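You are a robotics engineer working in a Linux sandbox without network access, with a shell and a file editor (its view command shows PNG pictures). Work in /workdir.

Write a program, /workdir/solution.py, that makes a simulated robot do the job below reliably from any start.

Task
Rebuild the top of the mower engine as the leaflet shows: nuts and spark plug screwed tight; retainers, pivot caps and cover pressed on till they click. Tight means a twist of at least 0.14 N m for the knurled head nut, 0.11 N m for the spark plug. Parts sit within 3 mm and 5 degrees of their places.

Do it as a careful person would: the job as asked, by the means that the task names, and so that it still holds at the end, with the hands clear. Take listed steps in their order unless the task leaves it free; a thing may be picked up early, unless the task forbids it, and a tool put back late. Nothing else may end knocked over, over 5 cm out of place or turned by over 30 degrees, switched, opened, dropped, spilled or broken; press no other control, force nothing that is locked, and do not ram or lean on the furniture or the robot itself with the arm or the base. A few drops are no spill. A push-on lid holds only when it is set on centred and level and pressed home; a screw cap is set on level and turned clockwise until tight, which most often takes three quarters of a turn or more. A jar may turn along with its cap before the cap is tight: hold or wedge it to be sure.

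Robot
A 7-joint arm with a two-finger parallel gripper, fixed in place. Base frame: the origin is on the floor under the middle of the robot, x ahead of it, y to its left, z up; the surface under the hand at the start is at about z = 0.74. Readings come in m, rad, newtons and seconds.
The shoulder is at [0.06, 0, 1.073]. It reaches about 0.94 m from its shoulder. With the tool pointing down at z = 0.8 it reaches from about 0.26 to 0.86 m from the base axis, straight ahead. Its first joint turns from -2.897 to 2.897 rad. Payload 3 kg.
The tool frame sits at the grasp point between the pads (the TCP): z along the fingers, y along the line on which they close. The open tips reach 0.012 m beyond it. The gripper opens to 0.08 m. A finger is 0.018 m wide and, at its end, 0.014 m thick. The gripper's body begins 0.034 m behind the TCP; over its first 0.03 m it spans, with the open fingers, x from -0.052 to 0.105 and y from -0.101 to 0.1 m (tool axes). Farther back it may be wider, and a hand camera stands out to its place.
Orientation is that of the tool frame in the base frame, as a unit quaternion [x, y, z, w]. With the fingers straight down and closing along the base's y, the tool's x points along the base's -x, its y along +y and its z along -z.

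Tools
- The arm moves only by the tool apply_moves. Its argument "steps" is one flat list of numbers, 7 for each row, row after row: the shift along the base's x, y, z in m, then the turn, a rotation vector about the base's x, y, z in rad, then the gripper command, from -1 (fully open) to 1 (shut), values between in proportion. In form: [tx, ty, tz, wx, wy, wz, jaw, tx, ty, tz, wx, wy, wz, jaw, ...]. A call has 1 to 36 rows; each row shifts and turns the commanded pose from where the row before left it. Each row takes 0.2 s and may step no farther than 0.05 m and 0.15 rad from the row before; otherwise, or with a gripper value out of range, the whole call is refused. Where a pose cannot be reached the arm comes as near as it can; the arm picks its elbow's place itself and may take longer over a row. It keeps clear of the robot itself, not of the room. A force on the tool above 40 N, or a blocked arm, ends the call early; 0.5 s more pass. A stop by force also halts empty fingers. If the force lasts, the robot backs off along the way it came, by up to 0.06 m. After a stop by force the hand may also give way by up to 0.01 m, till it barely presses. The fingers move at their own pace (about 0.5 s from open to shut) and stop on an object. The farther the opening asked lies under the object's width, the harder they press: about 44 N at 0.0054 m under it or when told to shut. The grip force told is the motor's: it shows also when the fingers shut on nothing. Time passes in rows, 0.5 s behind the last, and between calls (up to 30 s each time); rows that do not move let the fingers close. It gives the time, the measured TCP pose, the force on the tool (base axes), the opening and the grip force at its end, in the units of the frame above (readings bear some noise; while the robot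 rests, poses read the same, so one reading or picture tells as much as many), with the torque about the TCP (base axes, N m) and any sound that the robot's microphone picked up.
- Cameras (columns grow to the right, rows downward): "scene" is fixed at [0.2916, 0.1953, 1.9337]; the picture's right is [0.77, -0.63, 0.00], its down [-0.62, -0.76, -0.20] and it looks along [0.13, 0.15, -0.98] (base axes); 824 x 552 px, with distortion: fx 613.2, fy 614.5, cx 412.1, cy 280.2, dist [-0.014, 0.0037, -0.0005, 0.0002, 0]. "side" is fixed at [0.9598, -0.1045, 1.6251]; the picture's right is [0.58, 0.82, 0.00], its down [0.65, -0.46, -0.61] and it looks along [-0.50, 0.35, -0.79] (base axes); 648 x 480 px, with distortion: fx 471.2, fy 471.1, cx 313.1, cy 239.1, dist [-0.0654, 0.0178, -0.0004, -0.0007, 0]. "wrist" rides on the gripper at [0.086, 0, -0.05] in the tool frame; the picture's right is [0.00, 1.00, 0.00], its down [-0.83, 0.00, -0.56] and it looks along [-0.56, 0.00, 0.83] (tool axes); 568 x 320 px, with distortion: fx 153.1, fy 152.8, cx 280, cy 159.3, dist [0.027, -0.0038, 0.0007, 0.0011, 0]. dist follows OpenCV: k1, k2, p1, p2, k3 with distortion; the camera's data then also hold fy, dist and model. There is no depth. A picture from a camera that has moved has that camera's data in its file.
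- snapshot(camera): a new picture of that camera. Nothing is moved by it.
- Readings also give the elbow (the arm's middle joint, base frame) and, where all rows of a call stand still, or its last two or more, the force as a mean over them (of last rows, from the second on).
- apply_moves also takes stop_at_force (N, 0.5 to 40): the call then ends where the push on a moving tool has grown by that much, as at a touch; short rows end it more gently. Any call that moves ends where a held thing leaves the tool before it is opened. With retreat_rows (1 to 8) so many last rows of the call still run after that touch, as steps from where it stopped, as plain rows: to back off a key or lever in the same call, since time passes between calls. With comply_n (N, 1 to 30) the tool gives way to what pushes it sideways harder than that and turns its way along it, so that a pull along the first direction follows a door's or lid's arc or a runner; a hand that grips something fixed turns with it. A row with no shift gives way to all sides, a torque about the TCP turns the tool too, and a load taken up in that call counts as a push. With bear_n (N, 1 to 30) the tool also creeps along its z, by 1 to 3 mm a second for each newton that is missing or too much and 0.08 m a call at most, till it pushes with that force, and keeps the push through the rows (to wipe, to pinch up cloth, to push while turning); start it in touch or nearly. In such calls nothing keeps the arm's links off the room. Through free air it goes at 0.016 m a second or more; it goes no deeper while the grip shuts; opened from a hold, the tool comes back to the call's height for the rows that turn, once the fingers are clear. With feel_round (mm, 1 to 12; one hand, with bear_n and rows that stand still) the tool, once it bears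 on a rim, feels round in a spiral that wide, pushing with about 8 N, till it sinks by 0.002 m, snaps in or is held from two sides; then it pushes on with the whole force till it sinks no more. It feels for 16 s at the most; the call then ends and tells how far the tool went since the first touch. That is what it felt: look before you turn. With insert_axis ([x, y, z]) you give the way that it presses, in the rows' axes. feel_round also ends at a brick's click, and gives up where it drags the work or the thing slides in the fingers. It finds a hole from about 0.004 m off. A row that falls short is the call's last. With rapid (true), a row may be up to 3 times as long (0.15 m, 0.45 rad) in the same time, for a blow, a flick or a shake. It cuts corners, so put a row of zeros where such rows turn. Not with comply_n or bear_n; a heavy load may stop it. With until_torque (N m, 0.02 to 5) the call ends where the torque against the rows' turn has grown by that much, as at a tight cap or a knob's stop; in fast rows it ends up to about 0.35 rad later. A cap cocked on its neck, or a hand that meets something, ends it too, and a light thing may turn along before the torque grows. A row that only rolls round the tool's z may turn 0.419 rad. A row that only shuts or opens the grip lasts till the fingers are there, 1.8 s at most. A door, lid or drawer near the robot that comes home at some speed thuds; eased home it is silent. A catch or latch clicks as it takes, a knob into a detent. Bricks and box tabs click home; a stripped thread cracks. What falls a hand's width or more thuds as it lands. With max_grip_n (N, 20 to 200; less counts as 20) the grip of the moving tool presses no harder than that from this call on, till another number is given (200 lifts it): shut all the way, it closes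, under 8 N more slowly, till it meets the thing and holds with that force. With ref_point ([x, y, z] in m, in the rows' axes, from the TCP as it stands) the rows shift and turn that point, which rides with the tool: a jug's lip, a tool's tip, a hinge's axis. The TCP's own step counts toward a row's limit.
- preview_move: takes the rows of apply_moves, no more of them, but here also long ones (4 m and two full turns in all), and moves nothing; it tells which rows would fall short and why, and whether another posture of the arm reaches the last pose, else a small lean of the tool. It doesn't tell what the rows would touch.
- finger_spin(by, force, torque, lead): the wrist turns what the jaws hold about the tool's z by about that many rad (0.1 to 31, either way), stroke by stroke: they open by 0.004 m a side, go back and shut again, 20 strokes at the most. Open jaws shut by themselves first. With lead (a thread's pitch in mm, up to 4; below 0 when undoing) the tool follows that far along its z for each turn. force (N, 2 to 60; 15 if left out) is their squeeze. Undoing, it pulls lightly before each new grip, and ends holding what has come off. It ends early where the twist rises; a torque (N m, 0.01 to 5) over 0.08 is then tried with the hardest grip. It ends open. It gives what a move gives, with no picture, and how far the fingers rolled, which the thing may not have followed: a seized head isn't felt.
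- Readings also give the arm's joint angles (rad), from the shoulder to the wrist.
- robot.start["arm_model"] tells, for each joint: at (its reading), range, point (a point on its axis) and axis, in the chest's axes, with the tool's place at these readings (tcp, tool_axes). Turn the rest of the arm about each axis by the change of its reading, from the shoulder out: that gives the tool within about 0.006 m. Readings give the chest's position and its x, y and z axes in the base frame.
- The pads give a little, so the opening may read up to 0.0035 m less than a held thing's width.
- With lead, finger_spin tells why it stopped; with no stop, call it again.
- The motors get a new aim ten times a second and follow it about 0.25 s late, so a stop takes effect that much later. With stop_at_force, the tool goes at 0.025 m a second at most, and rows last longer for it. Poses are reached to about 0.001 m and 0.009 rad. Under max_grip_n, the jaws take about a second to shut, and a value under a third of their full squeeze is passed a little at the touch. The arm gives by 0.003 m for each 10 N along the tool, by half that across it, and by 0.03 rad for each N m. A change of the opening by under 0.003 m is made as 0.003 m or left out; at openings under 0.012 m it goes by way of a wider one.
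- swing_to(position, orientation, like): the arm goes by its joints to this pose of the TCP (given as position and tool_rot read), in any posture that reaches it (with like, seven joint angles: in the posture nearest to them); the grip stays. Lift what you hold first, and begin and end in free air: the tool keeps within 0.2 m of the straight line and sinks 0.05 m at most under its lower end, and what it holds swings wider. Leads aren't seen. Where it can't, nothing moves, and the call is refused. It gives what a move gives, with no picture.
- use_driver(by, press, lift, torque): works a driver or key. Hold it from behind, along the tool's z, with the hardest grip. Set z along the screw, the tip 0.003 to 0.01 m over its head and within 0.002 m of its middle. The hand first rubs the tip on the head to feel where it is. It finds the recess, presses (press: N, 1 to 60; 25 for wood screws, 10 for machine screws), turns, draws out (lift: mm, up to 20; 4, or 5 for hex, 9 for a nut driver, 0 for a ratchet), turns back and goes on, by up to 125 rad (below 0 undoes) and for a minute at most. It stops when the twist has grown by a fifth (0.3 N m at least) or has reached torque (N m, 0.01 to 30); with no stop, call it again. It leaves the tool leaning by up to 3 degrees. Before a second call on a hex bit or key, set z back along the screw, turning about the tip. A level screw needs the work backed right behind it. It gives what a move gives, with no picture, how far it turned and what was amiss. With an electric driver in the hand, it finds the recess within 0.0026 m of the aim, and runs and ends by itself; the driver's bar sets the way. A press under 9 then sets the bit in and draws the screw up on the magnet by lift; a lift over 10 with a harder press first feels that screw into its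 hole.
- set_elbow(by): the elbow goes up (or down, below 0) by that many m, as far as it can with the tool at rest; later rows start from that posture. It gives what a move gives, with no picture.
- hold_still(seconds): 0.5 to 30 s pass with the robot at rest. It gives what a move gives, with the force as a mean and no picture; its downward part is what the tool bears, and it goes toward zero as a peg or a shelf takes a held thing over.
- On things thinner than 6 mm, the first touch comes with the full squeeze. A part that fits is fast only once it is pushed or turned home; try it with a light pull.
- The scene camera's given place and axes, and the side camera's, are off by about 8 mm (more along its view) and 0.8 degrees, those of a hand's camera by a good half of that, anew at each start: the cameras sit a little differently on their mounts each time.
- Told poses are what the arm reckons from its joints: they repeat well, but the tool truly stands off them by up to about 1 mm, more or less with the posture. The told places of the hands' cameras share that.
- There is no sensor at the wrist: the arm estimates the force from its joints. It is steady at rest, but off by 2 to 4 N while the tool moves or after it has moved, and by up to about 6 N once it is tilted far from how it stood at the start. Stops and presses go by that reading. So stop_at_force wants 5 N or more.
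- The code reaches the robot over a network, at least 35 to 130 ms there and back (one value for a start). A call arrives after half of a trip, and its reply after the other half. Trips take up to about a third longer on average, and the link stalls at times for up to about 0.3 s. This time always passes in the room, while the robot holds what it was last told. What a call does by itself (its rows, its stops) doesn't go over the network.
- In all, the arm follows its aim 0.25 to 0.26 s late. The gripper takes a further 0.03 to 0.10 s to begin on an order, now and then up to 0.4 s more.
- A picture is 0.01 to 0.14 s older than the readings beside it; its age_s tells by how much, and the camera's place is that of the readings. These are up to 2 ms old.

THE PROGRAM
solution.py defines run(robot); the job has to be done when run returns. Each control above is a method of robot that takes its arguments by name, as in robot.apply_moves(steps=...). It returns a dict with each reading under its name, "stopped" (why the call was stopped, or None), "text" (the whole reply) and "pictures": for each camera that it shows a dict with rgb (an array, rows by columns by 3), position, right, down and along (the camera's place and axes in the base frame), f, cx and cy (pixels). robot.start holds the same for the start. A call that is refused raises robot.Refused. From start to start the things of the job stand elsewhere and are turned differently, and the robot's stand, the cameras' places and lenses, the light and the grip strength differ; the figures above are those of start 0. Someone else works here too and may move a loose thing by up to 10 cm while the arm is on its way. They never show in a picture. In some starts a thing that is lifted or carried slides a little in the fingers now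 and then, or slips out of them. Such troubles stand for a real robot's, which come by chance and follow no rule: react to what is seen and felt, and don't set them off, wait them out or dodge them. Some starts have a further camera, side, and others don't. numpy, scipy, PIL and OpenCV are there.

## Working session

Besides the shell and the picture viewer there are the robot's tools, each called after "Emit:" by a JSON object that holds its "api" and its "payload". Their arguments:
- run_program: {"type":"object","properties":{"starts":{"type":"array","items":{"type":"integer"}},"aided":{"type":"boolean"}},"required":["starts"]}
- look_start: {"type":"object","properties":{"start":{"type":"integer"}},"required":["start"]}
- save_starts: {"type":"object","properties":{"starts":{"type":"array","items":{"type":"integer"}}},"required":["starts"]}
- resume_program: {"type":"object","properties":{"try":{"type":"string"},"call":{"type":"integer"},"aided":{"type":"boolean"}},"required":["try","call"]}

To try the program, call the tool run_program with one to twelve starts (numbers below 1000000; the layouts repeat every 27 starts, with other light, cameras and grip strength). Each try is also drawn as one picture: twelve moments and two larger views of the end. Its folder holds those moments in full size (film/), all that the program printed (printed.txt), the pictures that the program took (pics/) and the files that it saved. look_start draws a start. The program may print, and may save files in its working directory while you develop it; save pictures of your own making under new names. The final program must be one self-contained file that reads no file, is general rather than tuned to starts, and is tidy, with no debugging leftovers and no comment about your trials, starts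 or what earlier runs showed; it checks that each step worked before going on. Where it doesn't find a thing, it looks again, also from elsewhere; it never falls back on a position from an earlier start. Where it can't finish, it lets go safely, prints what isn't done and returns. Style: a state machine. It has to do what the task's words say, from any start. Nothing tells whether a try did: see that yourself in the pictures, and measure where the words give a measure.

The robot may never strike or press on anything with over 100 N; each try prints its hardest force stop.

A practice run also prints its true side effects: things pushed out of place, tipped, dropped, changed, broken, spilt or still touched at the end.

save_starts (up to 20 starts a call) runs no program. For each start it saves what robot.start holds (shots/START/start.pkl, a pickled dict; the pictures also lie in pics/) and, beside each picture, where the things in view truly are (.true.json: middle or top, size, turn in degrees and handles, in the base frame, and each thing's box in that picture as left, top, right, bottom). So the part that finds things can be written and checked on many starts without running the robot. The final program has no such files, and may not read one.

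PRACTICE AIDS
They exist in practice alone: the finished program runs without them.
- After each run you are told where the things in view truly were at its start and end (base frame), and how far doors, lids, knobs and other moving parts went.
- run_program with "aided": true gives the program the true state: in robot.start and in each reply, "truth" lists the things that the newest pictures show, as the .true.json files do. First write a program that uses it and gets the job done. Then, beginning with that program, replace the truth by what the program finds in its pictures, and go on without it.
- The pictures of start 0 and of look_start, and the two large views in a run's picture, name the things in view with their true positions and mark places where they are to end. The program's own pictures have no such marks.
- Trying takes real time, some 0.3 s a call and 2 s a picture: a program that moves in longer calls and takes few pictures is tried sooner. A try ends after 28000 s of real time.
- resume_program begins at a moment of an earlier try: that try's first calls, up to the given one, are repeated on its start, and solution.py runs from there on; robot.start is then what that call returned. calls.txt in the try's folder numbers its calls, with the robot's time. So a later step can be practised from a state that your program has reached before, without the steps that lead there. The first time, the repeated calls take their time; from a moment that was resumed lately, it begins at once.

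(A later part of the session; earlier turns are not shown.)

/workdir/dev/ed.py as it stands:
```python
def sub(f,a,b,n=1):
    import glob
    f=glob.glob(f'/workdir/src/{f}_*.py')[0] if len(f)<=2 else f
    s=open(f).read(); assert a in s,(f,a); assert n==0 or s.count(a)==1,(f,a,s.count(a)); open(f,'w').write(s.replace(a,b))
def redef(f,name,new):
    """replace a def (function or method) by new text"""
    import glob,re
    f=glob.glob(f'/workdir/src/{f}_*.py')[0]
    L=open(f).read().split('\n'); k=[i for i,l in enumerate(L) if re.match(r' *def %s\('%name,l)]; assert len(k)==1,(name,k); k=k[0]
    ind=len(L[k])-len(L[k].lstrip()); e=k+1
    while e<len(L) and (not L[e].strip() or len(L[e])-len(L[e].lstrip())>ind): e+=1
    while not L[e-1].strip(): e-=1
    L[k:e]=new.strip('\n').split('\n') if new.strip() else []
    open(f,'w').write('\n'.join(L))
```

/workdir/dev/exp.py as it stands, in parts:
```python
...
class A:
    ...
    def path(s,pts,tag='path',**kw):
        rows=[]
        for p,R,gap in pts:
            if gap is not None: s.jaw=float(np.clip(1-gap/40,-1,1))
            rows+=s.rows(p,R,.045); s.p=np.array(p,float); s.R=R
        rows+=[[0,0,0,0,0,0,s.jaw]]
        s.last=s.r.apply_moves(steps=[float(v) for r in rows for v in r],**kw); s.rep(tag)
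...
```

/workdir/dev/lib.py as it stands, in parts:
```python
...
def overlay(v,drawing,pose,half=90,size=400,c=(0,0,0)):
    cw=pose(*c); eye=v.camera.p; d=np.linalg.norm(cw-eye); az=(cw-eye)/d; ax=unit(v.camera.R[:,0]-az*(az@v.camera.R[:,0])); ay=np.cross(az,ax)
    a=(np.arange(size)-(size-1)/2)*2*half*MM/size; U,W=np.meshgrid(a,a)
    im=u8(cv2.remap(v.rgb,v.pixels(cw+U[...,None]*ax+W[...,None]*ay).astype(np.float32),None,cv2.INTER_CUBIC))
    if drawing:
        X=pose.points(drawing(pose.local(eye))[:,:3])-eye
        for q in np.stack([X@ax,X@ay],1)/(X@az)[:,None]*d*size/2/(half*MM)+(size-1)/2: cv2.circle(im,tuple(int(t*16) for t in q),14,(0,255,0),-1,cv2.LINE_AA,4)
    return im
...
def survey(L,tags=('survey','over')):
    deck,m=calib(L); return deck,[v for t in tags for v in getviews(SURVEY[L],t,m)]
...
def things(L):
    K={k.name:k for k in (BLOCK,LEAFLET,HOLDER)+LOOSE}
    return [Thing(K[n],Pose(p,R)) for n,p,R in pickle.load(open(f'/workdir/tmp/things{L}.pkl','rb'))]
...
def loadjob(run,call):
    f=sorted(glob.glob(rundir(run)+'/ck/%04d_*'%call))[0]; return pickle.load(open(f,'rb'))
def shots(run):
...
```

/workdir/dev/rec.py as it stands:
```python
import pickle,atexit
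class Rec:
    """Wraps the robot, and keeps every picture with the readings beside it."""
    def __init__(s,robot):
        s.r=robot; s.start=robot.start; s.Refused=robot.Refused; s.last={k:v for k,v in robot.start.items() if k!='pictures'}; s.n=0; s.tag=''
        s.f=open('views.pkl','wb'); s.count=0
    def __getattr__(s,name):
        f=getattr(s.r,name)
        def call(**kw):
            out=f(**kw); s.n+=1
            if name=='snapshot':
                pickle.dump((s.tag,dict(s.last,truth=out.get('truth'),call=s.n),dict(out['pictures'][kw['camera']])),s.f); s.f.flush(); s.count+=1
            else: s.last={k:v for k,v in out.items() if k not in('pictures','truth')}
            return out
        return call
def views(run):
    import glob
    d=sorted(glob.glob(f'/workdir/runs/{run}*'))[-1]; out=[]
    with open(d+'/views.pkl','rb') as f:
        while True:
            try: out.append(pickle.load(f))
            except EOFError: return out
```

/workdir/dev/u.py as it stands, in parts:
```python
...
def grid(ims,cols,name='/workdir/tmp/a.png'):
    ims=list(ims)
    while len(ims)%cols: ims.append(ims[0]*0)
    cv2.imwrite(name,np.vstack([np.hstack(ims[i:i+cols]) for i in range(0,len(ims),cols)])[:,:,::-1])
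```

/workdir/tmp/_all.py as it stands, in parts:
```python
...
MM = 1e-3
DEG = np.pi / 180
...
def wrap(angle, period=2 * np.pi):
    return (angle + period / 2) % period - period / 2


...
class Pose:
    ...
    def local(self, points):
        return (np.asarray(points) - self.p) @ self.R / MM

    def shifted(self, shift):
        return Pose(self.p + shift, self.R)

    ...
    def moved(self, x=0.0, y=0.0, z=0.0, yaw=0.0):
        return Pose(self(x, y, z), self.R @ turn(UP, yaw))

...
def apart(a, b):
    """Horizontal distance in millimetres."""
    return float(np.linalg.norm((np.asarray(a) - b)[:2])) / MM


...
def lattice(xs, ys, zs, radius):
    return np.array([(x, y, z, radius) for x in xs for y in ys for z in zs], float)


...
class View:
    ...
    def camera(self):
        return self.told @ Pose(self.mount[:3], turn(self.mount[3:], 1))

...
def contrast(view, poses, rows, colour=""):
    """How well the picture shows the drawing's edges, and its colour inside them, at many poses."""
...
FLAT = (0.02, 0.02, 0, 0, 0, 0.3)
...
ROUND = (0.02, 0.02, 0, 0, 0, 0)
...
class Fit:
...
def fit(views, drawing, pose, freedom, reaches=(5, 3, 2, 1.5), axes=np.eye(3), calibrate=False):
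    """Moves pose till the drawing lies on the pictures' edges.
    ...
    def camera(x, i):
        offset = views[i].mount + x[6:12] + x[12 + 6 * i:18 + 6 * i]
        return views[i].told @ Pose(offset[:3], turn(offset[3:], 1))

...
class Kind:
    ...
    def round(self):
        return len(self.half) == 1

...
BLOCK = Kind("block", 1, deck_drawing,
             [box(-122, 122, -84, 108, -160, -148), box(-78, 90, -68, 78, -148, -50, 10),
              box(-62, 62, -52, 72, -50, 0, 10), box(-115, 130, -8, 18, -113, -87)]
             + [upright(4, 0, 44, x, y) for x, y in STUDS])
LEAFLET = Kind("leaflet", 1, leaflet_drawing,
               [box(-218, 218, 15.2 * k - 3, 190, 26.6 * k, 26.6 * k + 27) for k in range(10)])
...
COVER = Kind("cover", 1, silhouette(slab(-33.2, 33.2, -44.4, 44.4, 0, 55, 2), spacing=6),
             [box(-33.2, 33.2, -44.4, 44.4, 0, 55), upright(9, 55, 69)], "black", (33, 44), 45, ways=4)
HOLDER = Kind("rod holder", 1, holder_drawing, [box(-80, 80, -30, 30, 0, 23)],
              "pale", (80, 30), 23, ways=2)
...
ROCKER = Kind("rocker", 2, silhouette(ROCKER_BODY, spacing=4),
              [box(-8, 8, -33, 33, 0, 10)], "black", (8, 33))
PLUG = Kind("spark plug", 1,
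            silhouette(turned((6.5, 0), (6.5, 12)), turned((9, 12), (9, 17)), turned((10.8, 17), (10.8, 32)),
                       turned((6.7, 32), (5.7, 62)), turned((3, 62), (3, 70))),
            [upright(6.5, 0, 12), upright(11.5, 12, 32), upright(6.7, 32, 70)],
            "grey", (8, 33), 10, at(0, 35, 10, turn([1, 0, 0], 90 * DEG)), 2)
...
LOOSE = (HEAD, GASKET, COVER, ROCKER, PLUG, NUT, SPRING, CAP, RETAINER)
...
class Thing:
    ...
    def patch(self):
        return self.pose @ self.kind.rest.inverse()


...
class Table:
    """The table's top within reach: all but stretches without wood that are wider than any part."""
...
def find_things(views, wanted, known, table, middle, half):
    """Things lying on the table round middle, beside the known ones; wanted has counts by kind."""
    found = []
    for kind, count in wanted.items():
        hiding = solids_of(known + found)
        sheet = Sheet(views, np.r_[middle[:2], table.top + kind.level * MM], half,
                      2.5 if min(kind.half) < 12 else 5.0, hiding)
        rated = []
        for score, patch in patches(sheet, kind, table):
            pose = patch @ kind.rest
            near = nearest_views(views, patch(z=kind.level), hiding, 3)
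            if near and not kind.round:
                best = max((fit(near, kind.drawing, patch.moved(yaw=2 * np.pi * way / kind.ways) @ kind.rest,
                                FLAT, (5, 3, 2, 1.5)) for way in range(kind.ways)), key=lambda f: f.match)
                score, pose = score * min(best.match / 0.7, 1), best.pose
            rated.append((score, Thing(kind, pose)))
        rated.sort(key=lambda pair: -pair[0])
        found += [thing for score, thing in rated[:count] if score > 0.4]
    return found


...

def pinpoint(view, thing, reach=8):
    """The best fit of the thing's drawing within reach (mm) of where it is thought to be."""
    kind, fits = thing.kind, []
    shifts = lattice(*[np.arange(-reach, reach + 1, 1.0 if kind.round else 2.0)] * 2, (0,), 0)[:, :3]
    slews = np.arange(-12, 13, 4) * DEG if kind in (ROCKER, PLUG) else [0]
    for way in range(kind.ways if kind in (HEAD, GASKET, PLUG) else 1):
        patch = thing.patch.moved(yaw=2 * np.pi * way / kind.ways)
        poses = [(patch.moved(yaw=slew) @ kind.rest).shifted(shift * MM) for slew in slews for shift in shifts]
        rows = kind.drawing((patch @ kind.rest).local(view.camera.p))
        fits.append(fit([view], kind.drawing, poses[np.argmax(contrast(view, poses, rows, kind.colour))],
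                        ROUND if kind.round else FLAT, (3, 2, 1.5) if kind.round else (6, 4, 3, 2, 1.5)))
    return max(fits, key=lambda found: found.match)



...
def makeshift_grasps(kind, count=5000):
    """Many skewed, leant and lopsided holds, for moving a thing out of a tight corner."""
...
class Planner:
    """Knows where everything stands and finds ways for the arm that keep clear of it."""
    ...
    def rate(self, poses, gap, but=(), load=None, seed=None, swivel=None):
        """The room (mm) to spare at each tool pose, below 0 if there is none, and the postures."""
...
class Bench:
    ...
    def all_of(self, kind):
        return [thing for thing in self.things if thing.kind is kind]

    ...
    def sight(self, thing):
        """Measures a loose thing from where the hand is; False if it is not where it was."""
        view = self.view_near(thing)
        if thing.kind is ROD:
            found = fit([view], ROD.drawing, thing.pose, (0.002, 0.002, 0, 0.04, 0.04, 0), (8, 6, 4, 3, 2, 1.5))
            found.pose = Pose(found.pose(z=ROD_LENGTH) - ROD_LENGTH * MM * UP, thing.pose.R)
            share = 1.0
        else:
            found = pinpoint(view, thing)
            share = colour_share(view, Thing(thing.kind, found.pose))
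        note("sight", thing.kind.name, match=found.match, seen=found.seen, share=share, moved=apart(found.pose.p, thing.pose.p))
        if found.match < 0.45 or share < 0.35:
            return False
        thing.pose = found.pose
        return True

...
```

```bash
cd /workdir; cat > dev/n.sh <<'E'
#!/bin/bash
# notes of a run from a call on:  n.sh RUN [from] [to]
d=$(ls -d /workdir/runs/$1* | tail -1)
awk -v a=${2:-0} -v b=${3:-99999} '{n=substr($1,2)+0} n>=a&&n<=b' $d/notes.txt | grep -v "== CHECK\|== FASTEN\|== PREPARE\|slow cpu\|== MOUNT" | sed 's/ cpu=.*//; s/; the commanded pose.*//' | cut -c1-${W:-190}
E
cat > dev/tr.sh <<'E'
#!/bin/bash
d=$(ls -d /workdir/runs/$1* | tail -1)
awk -v a=${2:-0} -v b=${3:-99999} '$1>=a&&$1<=b' $d/trace.txt | sed 's/apply_moves//' | cut -c1-${W:-200}
E
chmod +x dev/*.sh; dev/n.sh 049_start0 60; echo; dev/n.sh 049_start6 125; dev/tr.sh 049_start6 255 266; dev/n.sh 049_start3 130; dev/n.sh 049_start5 100 140
```

```text
[66 v14 t120] == FETCH gasket
[71 v16 t127] sight gasket match=0.84 seen=1.00 share=0.74 moved=0.42
[71 v16 t127] offset left=(-34.5,0.00,0.00) yaw=0.00
[74 v16 t131] gasket touch above=0.30
[78 v17 t139] measure gasket match=0.82 seen=0.99 at=(-11.6,1.23,0.88) turn=(-0.05,-13.5,-1.15)
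[78 v17 t139] measure gasket's stand match=0.79 seen=0.60 at=(-0.51,-1.60,0.00) turn=(0.00,0.00,-0.25)
[78 v17 t139] offset left=(6.3,-2.6,0.00) yaw=-0.90
[81 v17 t143] gasket touch above=0.30
[85 v18 t148] measure gasket match=0.85 seen=1.00 at=(2.8,-0.94,-0.69) turn=(-0.27,13.6,0.45)
[85 v18 t148] measure gasket's stand match=0.73 seen=0.53 at=(-0.12,-0.61,0.00) turn=(0.00,0.00,-0.07)
[85 v18 t148] offset left=(-2.4,0.15,0.00) yaw=-0.40
[90 v19 t161] leaning slant=15.0 match=0.80 seen=0.97 edge=(9.7,37.6,6.7) turn=(0.76,47.5,3.2) foot=(45.2,9.2,-8.9)
[92 v19 t165] pinch gap=0.30
[93 v19 t166] !! {'stopped': 'stopped in row 6: the held thing left the tool
[93 v19 t166] == RECOVER gasket
[95 v19 t170] == FETCH gasket
[99 v20 t177] measure gasket match=0.33 seen=1.00 at=(-2.7,4.1,1.89) turn=(0.88,-6.4,3.1)
[99 v20 t177] == RECOVER gasket
[101 v20 t181] == SURVEY gasket
[127 v27 t224] == FETCH gasket
[131 v28 t244] measure gasket match=0.86 seen=1.00 at=(0.33,-0.25,-2.8) turn=(-0.01,-10.1,0.27)
[131 v28 t244] measure gasket's stand match=0.80 seen=0.54 at=(15.4,-0.90,0.00) turn=(0.00,0.00,2.7)
[131 v28 t244] offset left=(26.3,-0.57,0.00) yaw=0.22
[136 v28 t252] == RECOVER gasket
[138 v28 t256] == FETCH gasket
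[140 v29 t257] measure gasket match=0.83 seen=1.00 at=(4.7,0.51,-0.52) turn=(-0.30,0.20,-0.47)
[140 v29 t257] measure gasket's stand match=0.79 seen=0.55 at=(4.7,-0.52,0.00) turn=(0.00,0.00,-0.27)
[140 v29 t257] offset left=(26.3,-1.33,0.00) yaw=-0.00
[143 v29 t263] == RECOVER gasket
[145 v29 t267] == SURVEY gasket
[171 v36 t310] == FETCH gasket
[175 v37 t330] measure gasket match=0.80 seen=1.00 at=(0.29,-0.45,-1.82) turn=(-0.36,-10.0,0.44)
[175 v37 t330] measure gasket's stand match=0.74 seen=0.54 at=(3.6,0.09,0.00) turn=(0.00,0.00,-0.22)
[175 v37 t330] offset left=(25.6,-0.99,0.00) yaw=0.04
[178 v37 t335] == RECOVER gasket
[180 v37 t339] == FETCH gasket
[182 v38 t340] measure gasket match=0.86 seen=1.00 at=(5.2,-0.20,-1.12) turn=(0.17,-0.46,-0.03)
[182 v38 t340] measure gasket's stand match=0.75 seen=0.54 at=(4.3,-0.29,0.00) turn=(0.00,0.00,0.06)
[182 v38 t340] offset left=(24.7,-1.14,0.00) yaw=-0.03
[185 v38 t345] gasket touch above=-2.2
[189 v39 t352] measure gasket match=0.78 seen=1.00 at=(11.7,-0.14,-2.9) turn=(0.46,0.17,-0.10)
[189 v39 t352] measure gasket's stand match=0.25 seen=0.67 at=(16.3,13.7,0.00) turn=(0.00,0.00,2.2)
[189 v39 t352] offset left=(-9.6,0.04,0.00) yaw=-0.09
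[192 v39 t357] gasket touch above=0.80
[196 v40 t362] measure gasket match=0.88 seen=1.00 at=(-3.8,-0.38,-0.49) turn=(-0.00,1.31,-0.23)
[196 v40 t362] measure gasket's stand match=0.14 seen=0.58 at=(12.7,11.9,0.00) turn=(0.00,0.00,0.63)
[196 v40 t362] offset left=(2.7,0.37,0.00) yaw=-0.31
[201 v41 t375] leaning slant=0.00 match=0.26 seen=0.97 edge=(4.7,27.7,-4.0) turn=(-0.50,56.9,-1.18) foot=(29.3,2.7,-5.1)
[202 v41 t381] == FINISH gasket

[126 v24 t245] inspect head match=0.69 seen=1.00 at=(0.53,0.54,0.00) yaw=0.25 share=0.85
[126 v24 t245] head match=0.68 seen=1.00 at=(0.51,0.48,35.6) yaw=-0.07
[126 v24 t245] == FETCH nut
[130 v25 t253] sight nut match=0.74 seen=1.00 share=0.72 moved=2.1
[135 v25 t261] grip nut gap=16.6 force=42.8 miss=(0.19,0.00,0.10) cost=0.00
[140 v26 t274] load nut match=0.78 seen=0.61 slide=-0.62
[143 v26 t279] lower above=7.5 off=(0.20,-0.98) force=(0.60,-0.80,2.7)
[144 v26 t280] lower above=7.5 off=(0.20,-0.98) force=(0.80,-0.70,2.7)
[147 v26 t288] pull risen=0.10 force=(1.75,7.7,-6.7)
[238 v26 t434] !! {'stopped': 'stopped in row 4: the torque grew by the amount asked
[238 v26 t434] stall 21 gone=48.2 gap=15.5 twist=-0.04
[242 v26 t438] !! {'stopped': 'stopped in row 2: the torque grew by the amount asked
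[242 v26 t438] stall 22 gone=8.2 gap=15.5 twist=0.08
[246 v26 t443] !! {'stopped': 'stopped in row 2: the torque grew by the amount asked
[246 v26 t443] stall 23 gone=8.7 gap=15.5 twist=0.43
[249 v27 t446] inspect nut match=0.92 seen=1.00 at=(0.00,-0.13,0.00) yaw=-3.2 share=0.79
[249 v27 t446] == FETCH nut
[253 v28 t455] sight nut match=0.84 seen=1.00 share=0.91 moved=1.07
[259 v28 t464] grip nut gap=16.6 force=42.8 miss=(0.06,-0.00,0.40) cost=0.00
[261 v28 t468] == RECOVER nut
[263 v28 t473] == RECOVER nut
[265 v28 t478] == RECOVER nut
[267 v28 t483] == RECOVER nut
[269 v28 t488] == RECOVER nut
[271 v28 t493] == FINISH nut
255  n3  t457.6 p[0.5022, 0.1871, 0.7891] F[-1.9, -1.5, 0.0] T[0.15, -0.2, 0.0] g0.0278 0.0 q[-0.599, 0.646, 0.878, 2.361, -1.007, 0.576, -1.265] 
256  n3  t458.9 p[0.5022, 0.1872, 0.7891] F[-1.9, -1.5, -0.1] T[0.18, -0.18, 0.0] g0.0278 0.1 q[-0.599, 0.646, 0.878, 2.361, -1.007, 0.576, -1.265] 
257  n10 {'stop_at_force': 8} t461.5 p[0.502, 0.1869, 0.758] F[-1.7, -1.3, 2.4] T[0.1, -0.22, 0.11] g0.0278 0.0 q[-0.518, 0.707, 0.778, 2.327, -1.1, 0.541, -1.199] 
258  n3  t462.7 p[0.502, 0.1869, 0.758] F[-1.8, -1.3, 2.4] T[0.1, -0.24, 0.13] g0.0278 0.1 q[-0.518, 0.707, 0.778, 2.327, -1.1, 0.541, -1.199] 
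259  n1  t463.7 p[0.502, 0.1869, 0.758] F[-1.5, -1.5, 2.3] T[0.08, -0.28, -0.04] g0.0166 42.8 q[-0.518, 0.707, 0.778, 2.327, -1.1, 0.541, -1.199] 
260  n6  t465.6 p[0.5019, 0.1877, 0.8078] F[-1.0, -1.5, 0.3] T[0.09, -0.13, -0.05] g0.0163 42.8 q[-0.632, 0.592, 0.927, 2.382, -0.944, 0.588, -1.3] 
261  n11  t468.4 p[0.5016, 0.1874, 1.0816] F[-0.9, -2.0, 0.8] T[0.16, -0.02, 0.02] g0.0163 42.3 q[-1.48, 0.543, 2.019, 2.251, -0.527, 1.197, -1.545] 
262  n12 {'stop_at_force': 20} t471.6 p[0.502, 0.1873, 1.1271] F[-0.1, -0.1, 1.7] T[-0.08, -0.16, 0.05] g0.0163 43.4 q[-1.487, 0.572, 2.082, 2.164, -0.515, 1.318, -1.545] 
263  n5  t473.3 p[0.502, 0.1873, 1.1271] F[0.0, 0.0, 1.6] T[-0.1, -0.14, 0.05] g0.0163 43.3 q[-1.487, 0.572, 2.082, 2.164, -0.515, 1.318, -1.545] 
264  n12 {'stop_at_force': 20} t476.4 p[0.5026, 0.1873, 1.1726] F[-0.4, -0.2, 1.5] T[-0.06, 0.01, 0.02] g0.0163 43.2 q[-1.491, 0.571, 2.133, 2.063, -0.483, 1.426, -1.559] 
265  n5  t478.1 p[0.5026, 0.1873, 1.1726] F[-0.3, -0.2, 1.3] T[-0.07, 0.02, 0.0] g0.0163 43.3 q[-1.492, 0.571, 2.133, 2.063, -0.483, 1.426, -1.559] 
266  n12 {'stop_at_force': 20} t481.3 p[0.5028, 0.1876, 1.2179] F[-0.1, -0.7, 1.9] T[0.09, -0.04, -0.06] g0.0163 42.9 q[-1.482, 0.553, 2.164, 1.948, -0.456, 1.531, -1.576] 
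[131 v24 t249] inspect head match=0.60 seen=1.00 at=(-1.02,-0.40,0.00) yaw=0.55 share=0.71
[131 v24 t249] head match=0.60 seen=1.00 at=(-1.00,-0.40,35.6) yaw=0.76
[131 v24 t249] == FETCH nut
[135 v25 t256] sight nut match=0.97 seen=1.00 share=0.96 moved=2.0
[142 v25 t265] grip nut gap=16.0 force=42.9 miss=(-0.45,0.00,0.20) cost=0.00
[147 v26 t274] load nut match=0.91 seen=0.58 slide=-0.93
[151 v26 t280] lower above=7.2 off=(0.42,-0.03) force=(-0.40,1.00,0.90)
[152 v26 t282] lower above=7.2 off=(0.42,-0.03) force=(0.00,1.30,0.70)
[155 v26 t289] pull risen=0.00 force=(7.3,8.0,-5.4)
[177 v26 t322] !! {'stopped': 'stopped in row 4: the torque grew by the amount asked
[177 v26 t322] stall 3 gone=62.1 gap=16.4 twist=0.00
[193 v26 t345] !! {'stopped': 'stopped in row 5: the torque grew by the amount asked
[193 v26 t345] stall 7 gone=83.9 gap=16.0 twist=-0.05
[253 v26 t430] !! {'stopped': 'stopped in row 3: the torque grew by the amount asked
[253 v26 t430] stall 22 gone=25.6 gap=16.0 twist=0.37
[257 v26 t436] !! {'stopped': 'stopped in row 3: the torque grew by the amount asked
[257 v26 t436] stall 23 gone=21.3 gap=15.8 twist=0.05
[261 v26 t441] !! {'stopped': 'stopped in row 3: the torque grew by the amount asked
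[261 v26 t441] stall 24 gone=23.5 gap=15.6 twist=0.13
[264 v27 t445] inspect nut match=0.81 seen=1.00 at=(-0.23,-0.10,0.00) yaw=21.5 share=0.82
[264 v27 t445] == FETCH nut
[268 v28 t453] sight nut match=0.84 seen=1.00 share=0.91 moved=3.8
[274 v28 t461] grip nut gap=17.0 force=42.8 miss=(0.11,0.00,0.00) cost=0.00
[279 v29 t472] load nut match=0.87 seen=0.61 slide=-1.54
[281 v29 t476] lower above=7.6 off=(0.26,0.34) force=(0.30,1.10,1.20)
[282 v29 t477] lower above=7.6 off=(0.17,0.30) force=(0.80,0.90,1.10)
[285 v29 t488] pull risen=0.10 force=(0.12,2.1,-10.1)
[288 v29 t495] !! {'out of reach, approached as far as the arm can': 'row 14 (row 14: joint 2, 7 at its end (1 is at the shoulder); short by 0.001 m and 0.14 rad)'}
[289 v29 t497] !! {'out of reach, approached as far as the arm can': 'row 1 (row 1: joint 2, 7 at its end (1 is at the shoulder); short by 0.001 m and 0.14 rad)'}
[290 v29 t498] !! {'out of reach, approached as far as the arm can': 'row 1 (row 1: joint 2, 7 at its end (1 is at the shoulder); short by 0.002 m and 0.14 rad)'}
[291 v29 t498] !! {'out of reach, approached as far as the arm can': 'row 1 (row 1: joint 2, 7 at its end (1 is at the shoulder); short by 0.002 m and 0.14 rad)'}
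[292 v29 t499] !! {'out of reach, approached as far as the arm can': 'row 1 (row 1: joint 2, 7 at its end (1 is at the shoulder); short by 0.002 m and 0.14 rad)'}
[293 v29 t500] !! {'out of reach, approached as far as the arm can': 'row 1 (row 1: joint 2, 7 at its end (1 is at the shoulder); short by 0.002 m and 0.14 rad)'}
[105 v21 t200] inspect gasket match=0.63 seen=1.00 at=(-0.62,-0.44,0.00) yaw=0.23 share=0.67
[105 v21 t200] relocate spark plug at=(9.8,-87.4,-150.0)
[105 v21 t200] == RECOVER head
[107 v21 t212] relocate spark plug at=(9.8,-87.4,-150.0)
[107 v21 t212] == RECOVER head
[109 v21 t223] == SURVEY head
[135 v28 t266] relocate spark plug at=(9.4,-87.7,-150.0)
[135 v28 t266] == RECOVER head
[137 v28 t286] relocate spark plug at=(9.4,-87.7,-150.0)
[137 v28 t286] == RECOVER head
[139 v28 t298] == SURVEY head
```

View /workdir/runs/049_start0/film.png

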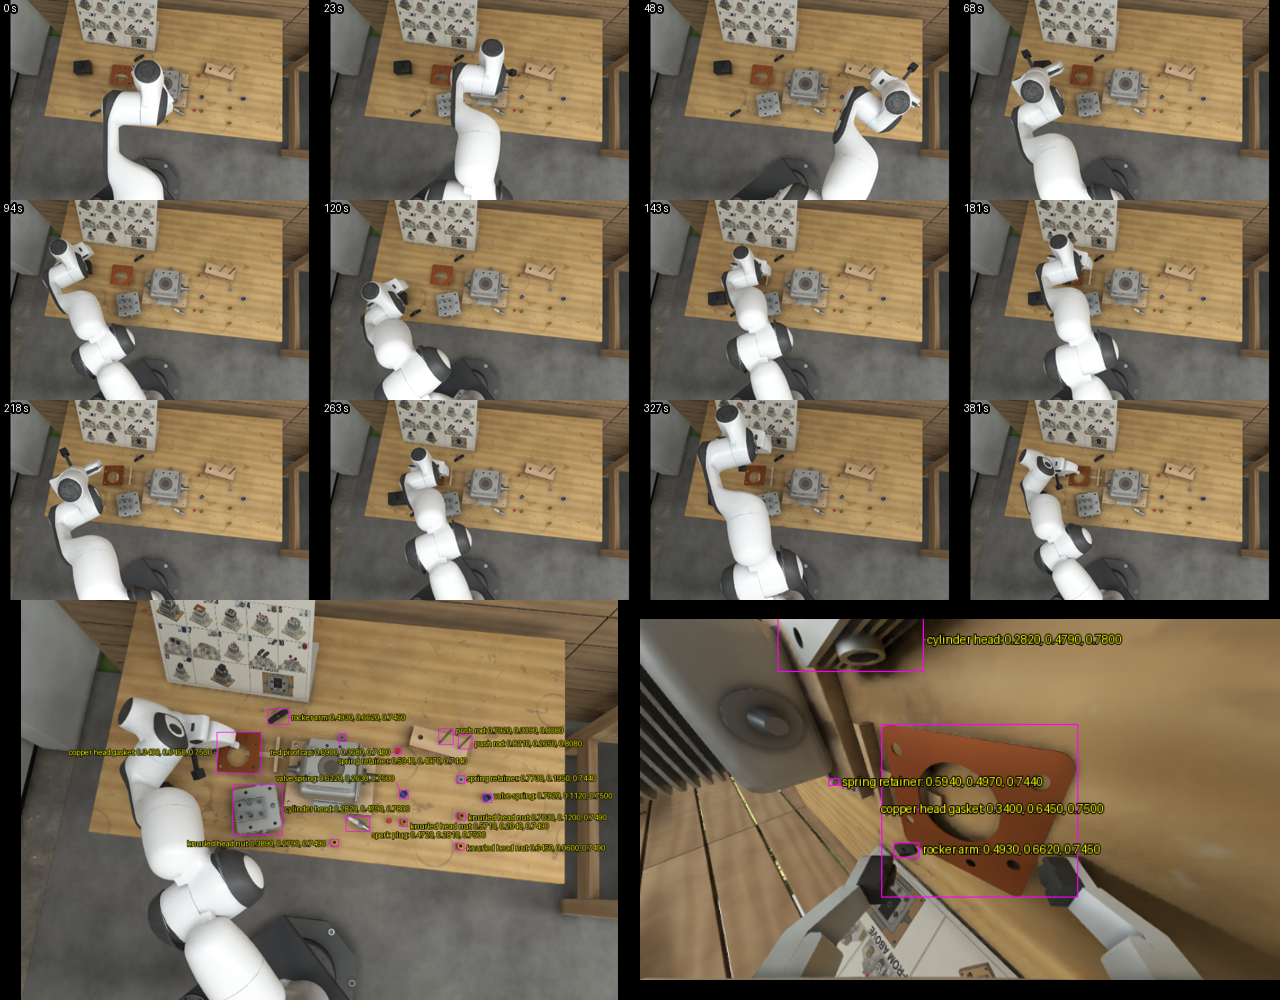

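```bash
cd /workdir; cat > tmp/t2.py <<'E'
import sys,time; sys.path.insert(0,'/workdir/dev')
from lib import *
for run,call,L in (('049_start5',105,5),('047_start2',151,2)):
    job=loadjob(run,call); job.chain.effort=0
    plug,=job.all_of(PLUG); p2=[t for t in things(L) if t.kind is PLUG][0]
    print(job.deck.local(plug.pose.p).round(),job.deck.local(plug.pose(z=70)).round(),job.deck.local(p2.pose.p).round(),job.deck.local(p2.pose(z=70)).round())
    for t in job.things:
        if apart(t.pose.p,plug.patch.p)<200: print('  ',t.kind.name,job.deck.local(t.pose.p).round())
    G=makeshift_grasps(PLUG)
    for name,T in (('all',job.things),('fixed',job.fixed+[plug])):
        pl=Planner(job.chain,job.level,T)
        s,q=pl.rate([plug.pose@g.tool for g in G],[g.opening for g in G],(plug,),swivel=0.)
        print(name,np.sort(s)[::-1][:5].round(1),(s>=0).sum())
V=shots('049_start5'); job=loadjob('049_start5',105); plug,=job.all_of(PLUG)
vs=sorted(V[7:14],key=lambda v:np.linalg.norm(v.camera.p-plug.pose.p))[:3]
grid([overlay(v,PLUG.drawing,plug.pose,100,400,(0,0,35)) for v in vs],3)
E
python tmp/t2.py
```

```text
[  10.  -87. -150.] [ -59.  -98. -150.] [ -62. -102. -151.] [   8. -100. -151.]
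   block [0. 0. 0.]
   rocker [-153. -108. -160.]
   spark plug [  10.  -87. -150.]
   nut [ 154.  -94. -160.]
   spring [ 144. -181. -160.]
   spring [ 159. -136. -160.]
   gasket [0. 0. 1.]
all [-7.3 -8.2 -8.5 -8.7 -9.1] 0
fixed [-7.3 -8.2 -8.5 -8.7 -9.1] 0
[ 147.  -59. -150.] [ 113.    2. -150.] [ 131.  -30. -151.] [ 157.  -95. -151.]
   block [0. 0. 0.]
   spark plug [ 147.  -59. -150.]
   nut [ -19. -137. -160.]
   nut [ 247.  -10. -160.]
   spring [ 153.   58. -160.]
   spring [ 151. -142. -160.]
   pivot cap [ 287.  -58. -160.]
   pivot cap [ 266. -148. -160.]
   cover [ 219.  -82. -160.]
   gasket [0. 0. 1.]
all [ -7.6  -8.7 -10.  -11.  -11. ] 0
fixed [2.4 2.2 1.6 1.1 0.9] 12
```

View /workdir/tmp/a.png

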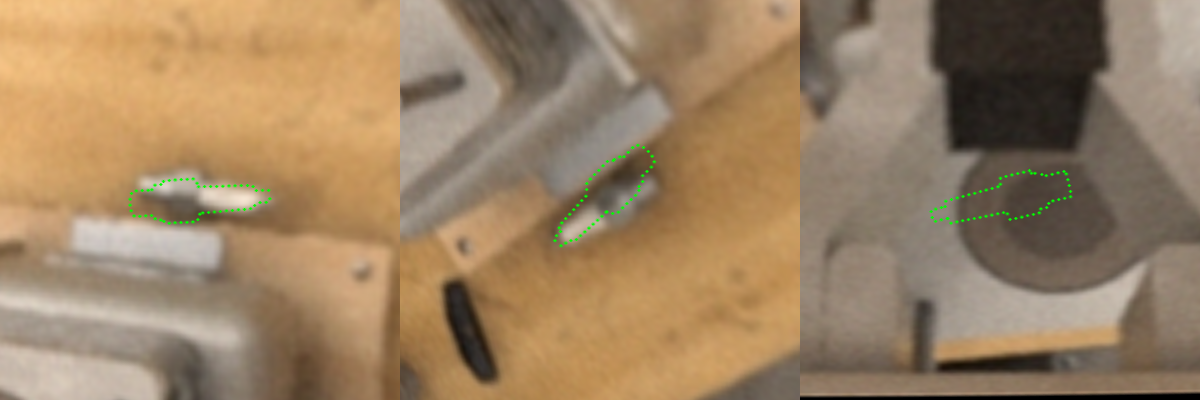

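```bash
cd /workdir; cat > tmp/e.py <<'E'
import sys; sys.path.insert(0,'/workdir/dev')
from ed import *
redef('f','pinpoint','''
def pinpoint(views, thing, reach=8):
    """The best fit of the thing's drawing within reach (mm) of where it is thought to be."""
    kind, fits = thing.kind, []
    shifts = lattice(*[np.arange(-reach, reach + 1, 1.0 if kind.round else 2.0)] * 2, (0,), 0)[:, :3]
    slews = np.arange(-reach - 4, reach + 5, 4) * DEG if kind in (ROCKER, PLUG) else [0]
    for way in range(kind.ways if kind is not ROCKER else 1):
        patch = thing.patch.moved(yaw=2 * np.pi * way / kind.ways)
        slewed = [patch.moved(yaw=slew) @ kind.rest for slew in slews]
        poses = [pose.shifted(shift * MM) for pose in slewed for shift in shifts]
        score = sum(contrast(view, poses, kind.drawing((patch @ kind.rest).local(view.camera.p)), kind.colour)
                    for view in views)
        found = fit(views, kind.drawing, poses[np.argmax(score)], ROUND if kind.round else FLAT,
                    (3, 2, 1.5) if min(kind.half) < 12 else (6, 4, 3, 2, 1.5))
        fits.append((found.match + score.max() / len(views), found))
    return max(fits, key=lambda pair: pair[0])[1]
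''')
sub('f','''                best = max((fit(near, kind.drawing, patch.moved(yaw=2 * np.pi * way / kind.ways) @ kind.rest,
                                FLAT, (5, 3, 2, 1.5)) for way in range(kind.ways)), key=lambda f: f.match)
''','''                best = pinpoint(near, Thing(kind, pose), 16 if kind is PLUG else 6)
''')
sub('i','pinpoint(view, thing)','pinpoint([view], thing)')
E
cp -r src tmp/src_before; python tmp/e.py; cat > tmp/t2.py <<'E'
import sys,time; sys.path.insert(0,'/workdir/dev')
from lib import *
NAMES={'spark plug':'spark plug','rocker':'rocker arm','head':'cylinder head','gasket':'copper head gasket'}
cases=[(L,)+survey(L) for L in range(int(sys.argv[1]),27,2)]
for run,L in (('049_start5',5),('047_start2',2))[int(sys.argv[1]):][:1]:
    V=shots(run); cases.append((L,V[8].deck,V[7:14]))
for L,deck,views in cases:
    t0=time.time()
    sh=np.array([0.06,0,1.073]); table=Table(views,deck,sh); T=things(L)
    known=[t for t in T if t.kind in (BLOCK,LEAFLET)]
    F=find_things(views,{HOLDER:1,**{k:k.count for k in LOOSE}},known,table,deck.p,720)
    out=[]
    for t in T:
        if t.kind in (BLOCK,LEAFLET): continue
        c=[f for f in F if f.kind is t.kind]
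        if not c: out.append(t.kind.name+' missing'); continue
        f=min(c,key=lambda f:apart(f.patch.p,t.patch.p)); d=apart(f.patch.p,t.patch.p); a=0 if t.kind.round else wrap(f.patch.yaw-t.patch.yaw,np.pi if t.kind in(ROCKER,COVER) else 2*np.pi)/DEG
        if d>4.5 or abs(a)>5: out.append('%s %.0f %.0f'%(t.kind.name,d,a))
    print(L,out,'%.1fs'%(time.time()-t0),flush=True)
E
python tmp/t2.py 0 > tmp/o0 & python tmp/t2.py 1 > tmp/o1; wait; cat tmp/o0 tmp/o1
```

```text
0 ['spark plug 1 7'] 12.4s
2 [] 11.1s
4 [] 12.0s
6 [] 12.3s
8 [] 11.8s
10 [] 11.1s
12 ['spark plug 4 11'] 12.2s
14 [] 12.2s
16 [] 12.0s
18 [] 12.7s
20 ['spark plug 2 -6'] 13.1s
22 ['spark plug 1 -9'] 12.1s
24 [] 12.3s
26 [] 13.0s
5 ['spark plug 9 -175'] 13.2s
1 [] 12.0s
3 ['rocker 5 -1', 'spark plug 2 13'] 11.4s
5 ['spark plug 5 -179'] 11.3s
7 [] 12.6s
9 [] 11.9s
11 [] 11.7s
13 [] 12.3s
15 ['spark plug 2 -8'] 12.7s
17 [] 13.1s
19 [] 13.7s
21 ['rocker 6 -1'] 12.6s
23 [] 13.5s
25 [] 12.8s
2 ['spark plug 8 -6', 'nut 6 0'] 11.6s
```

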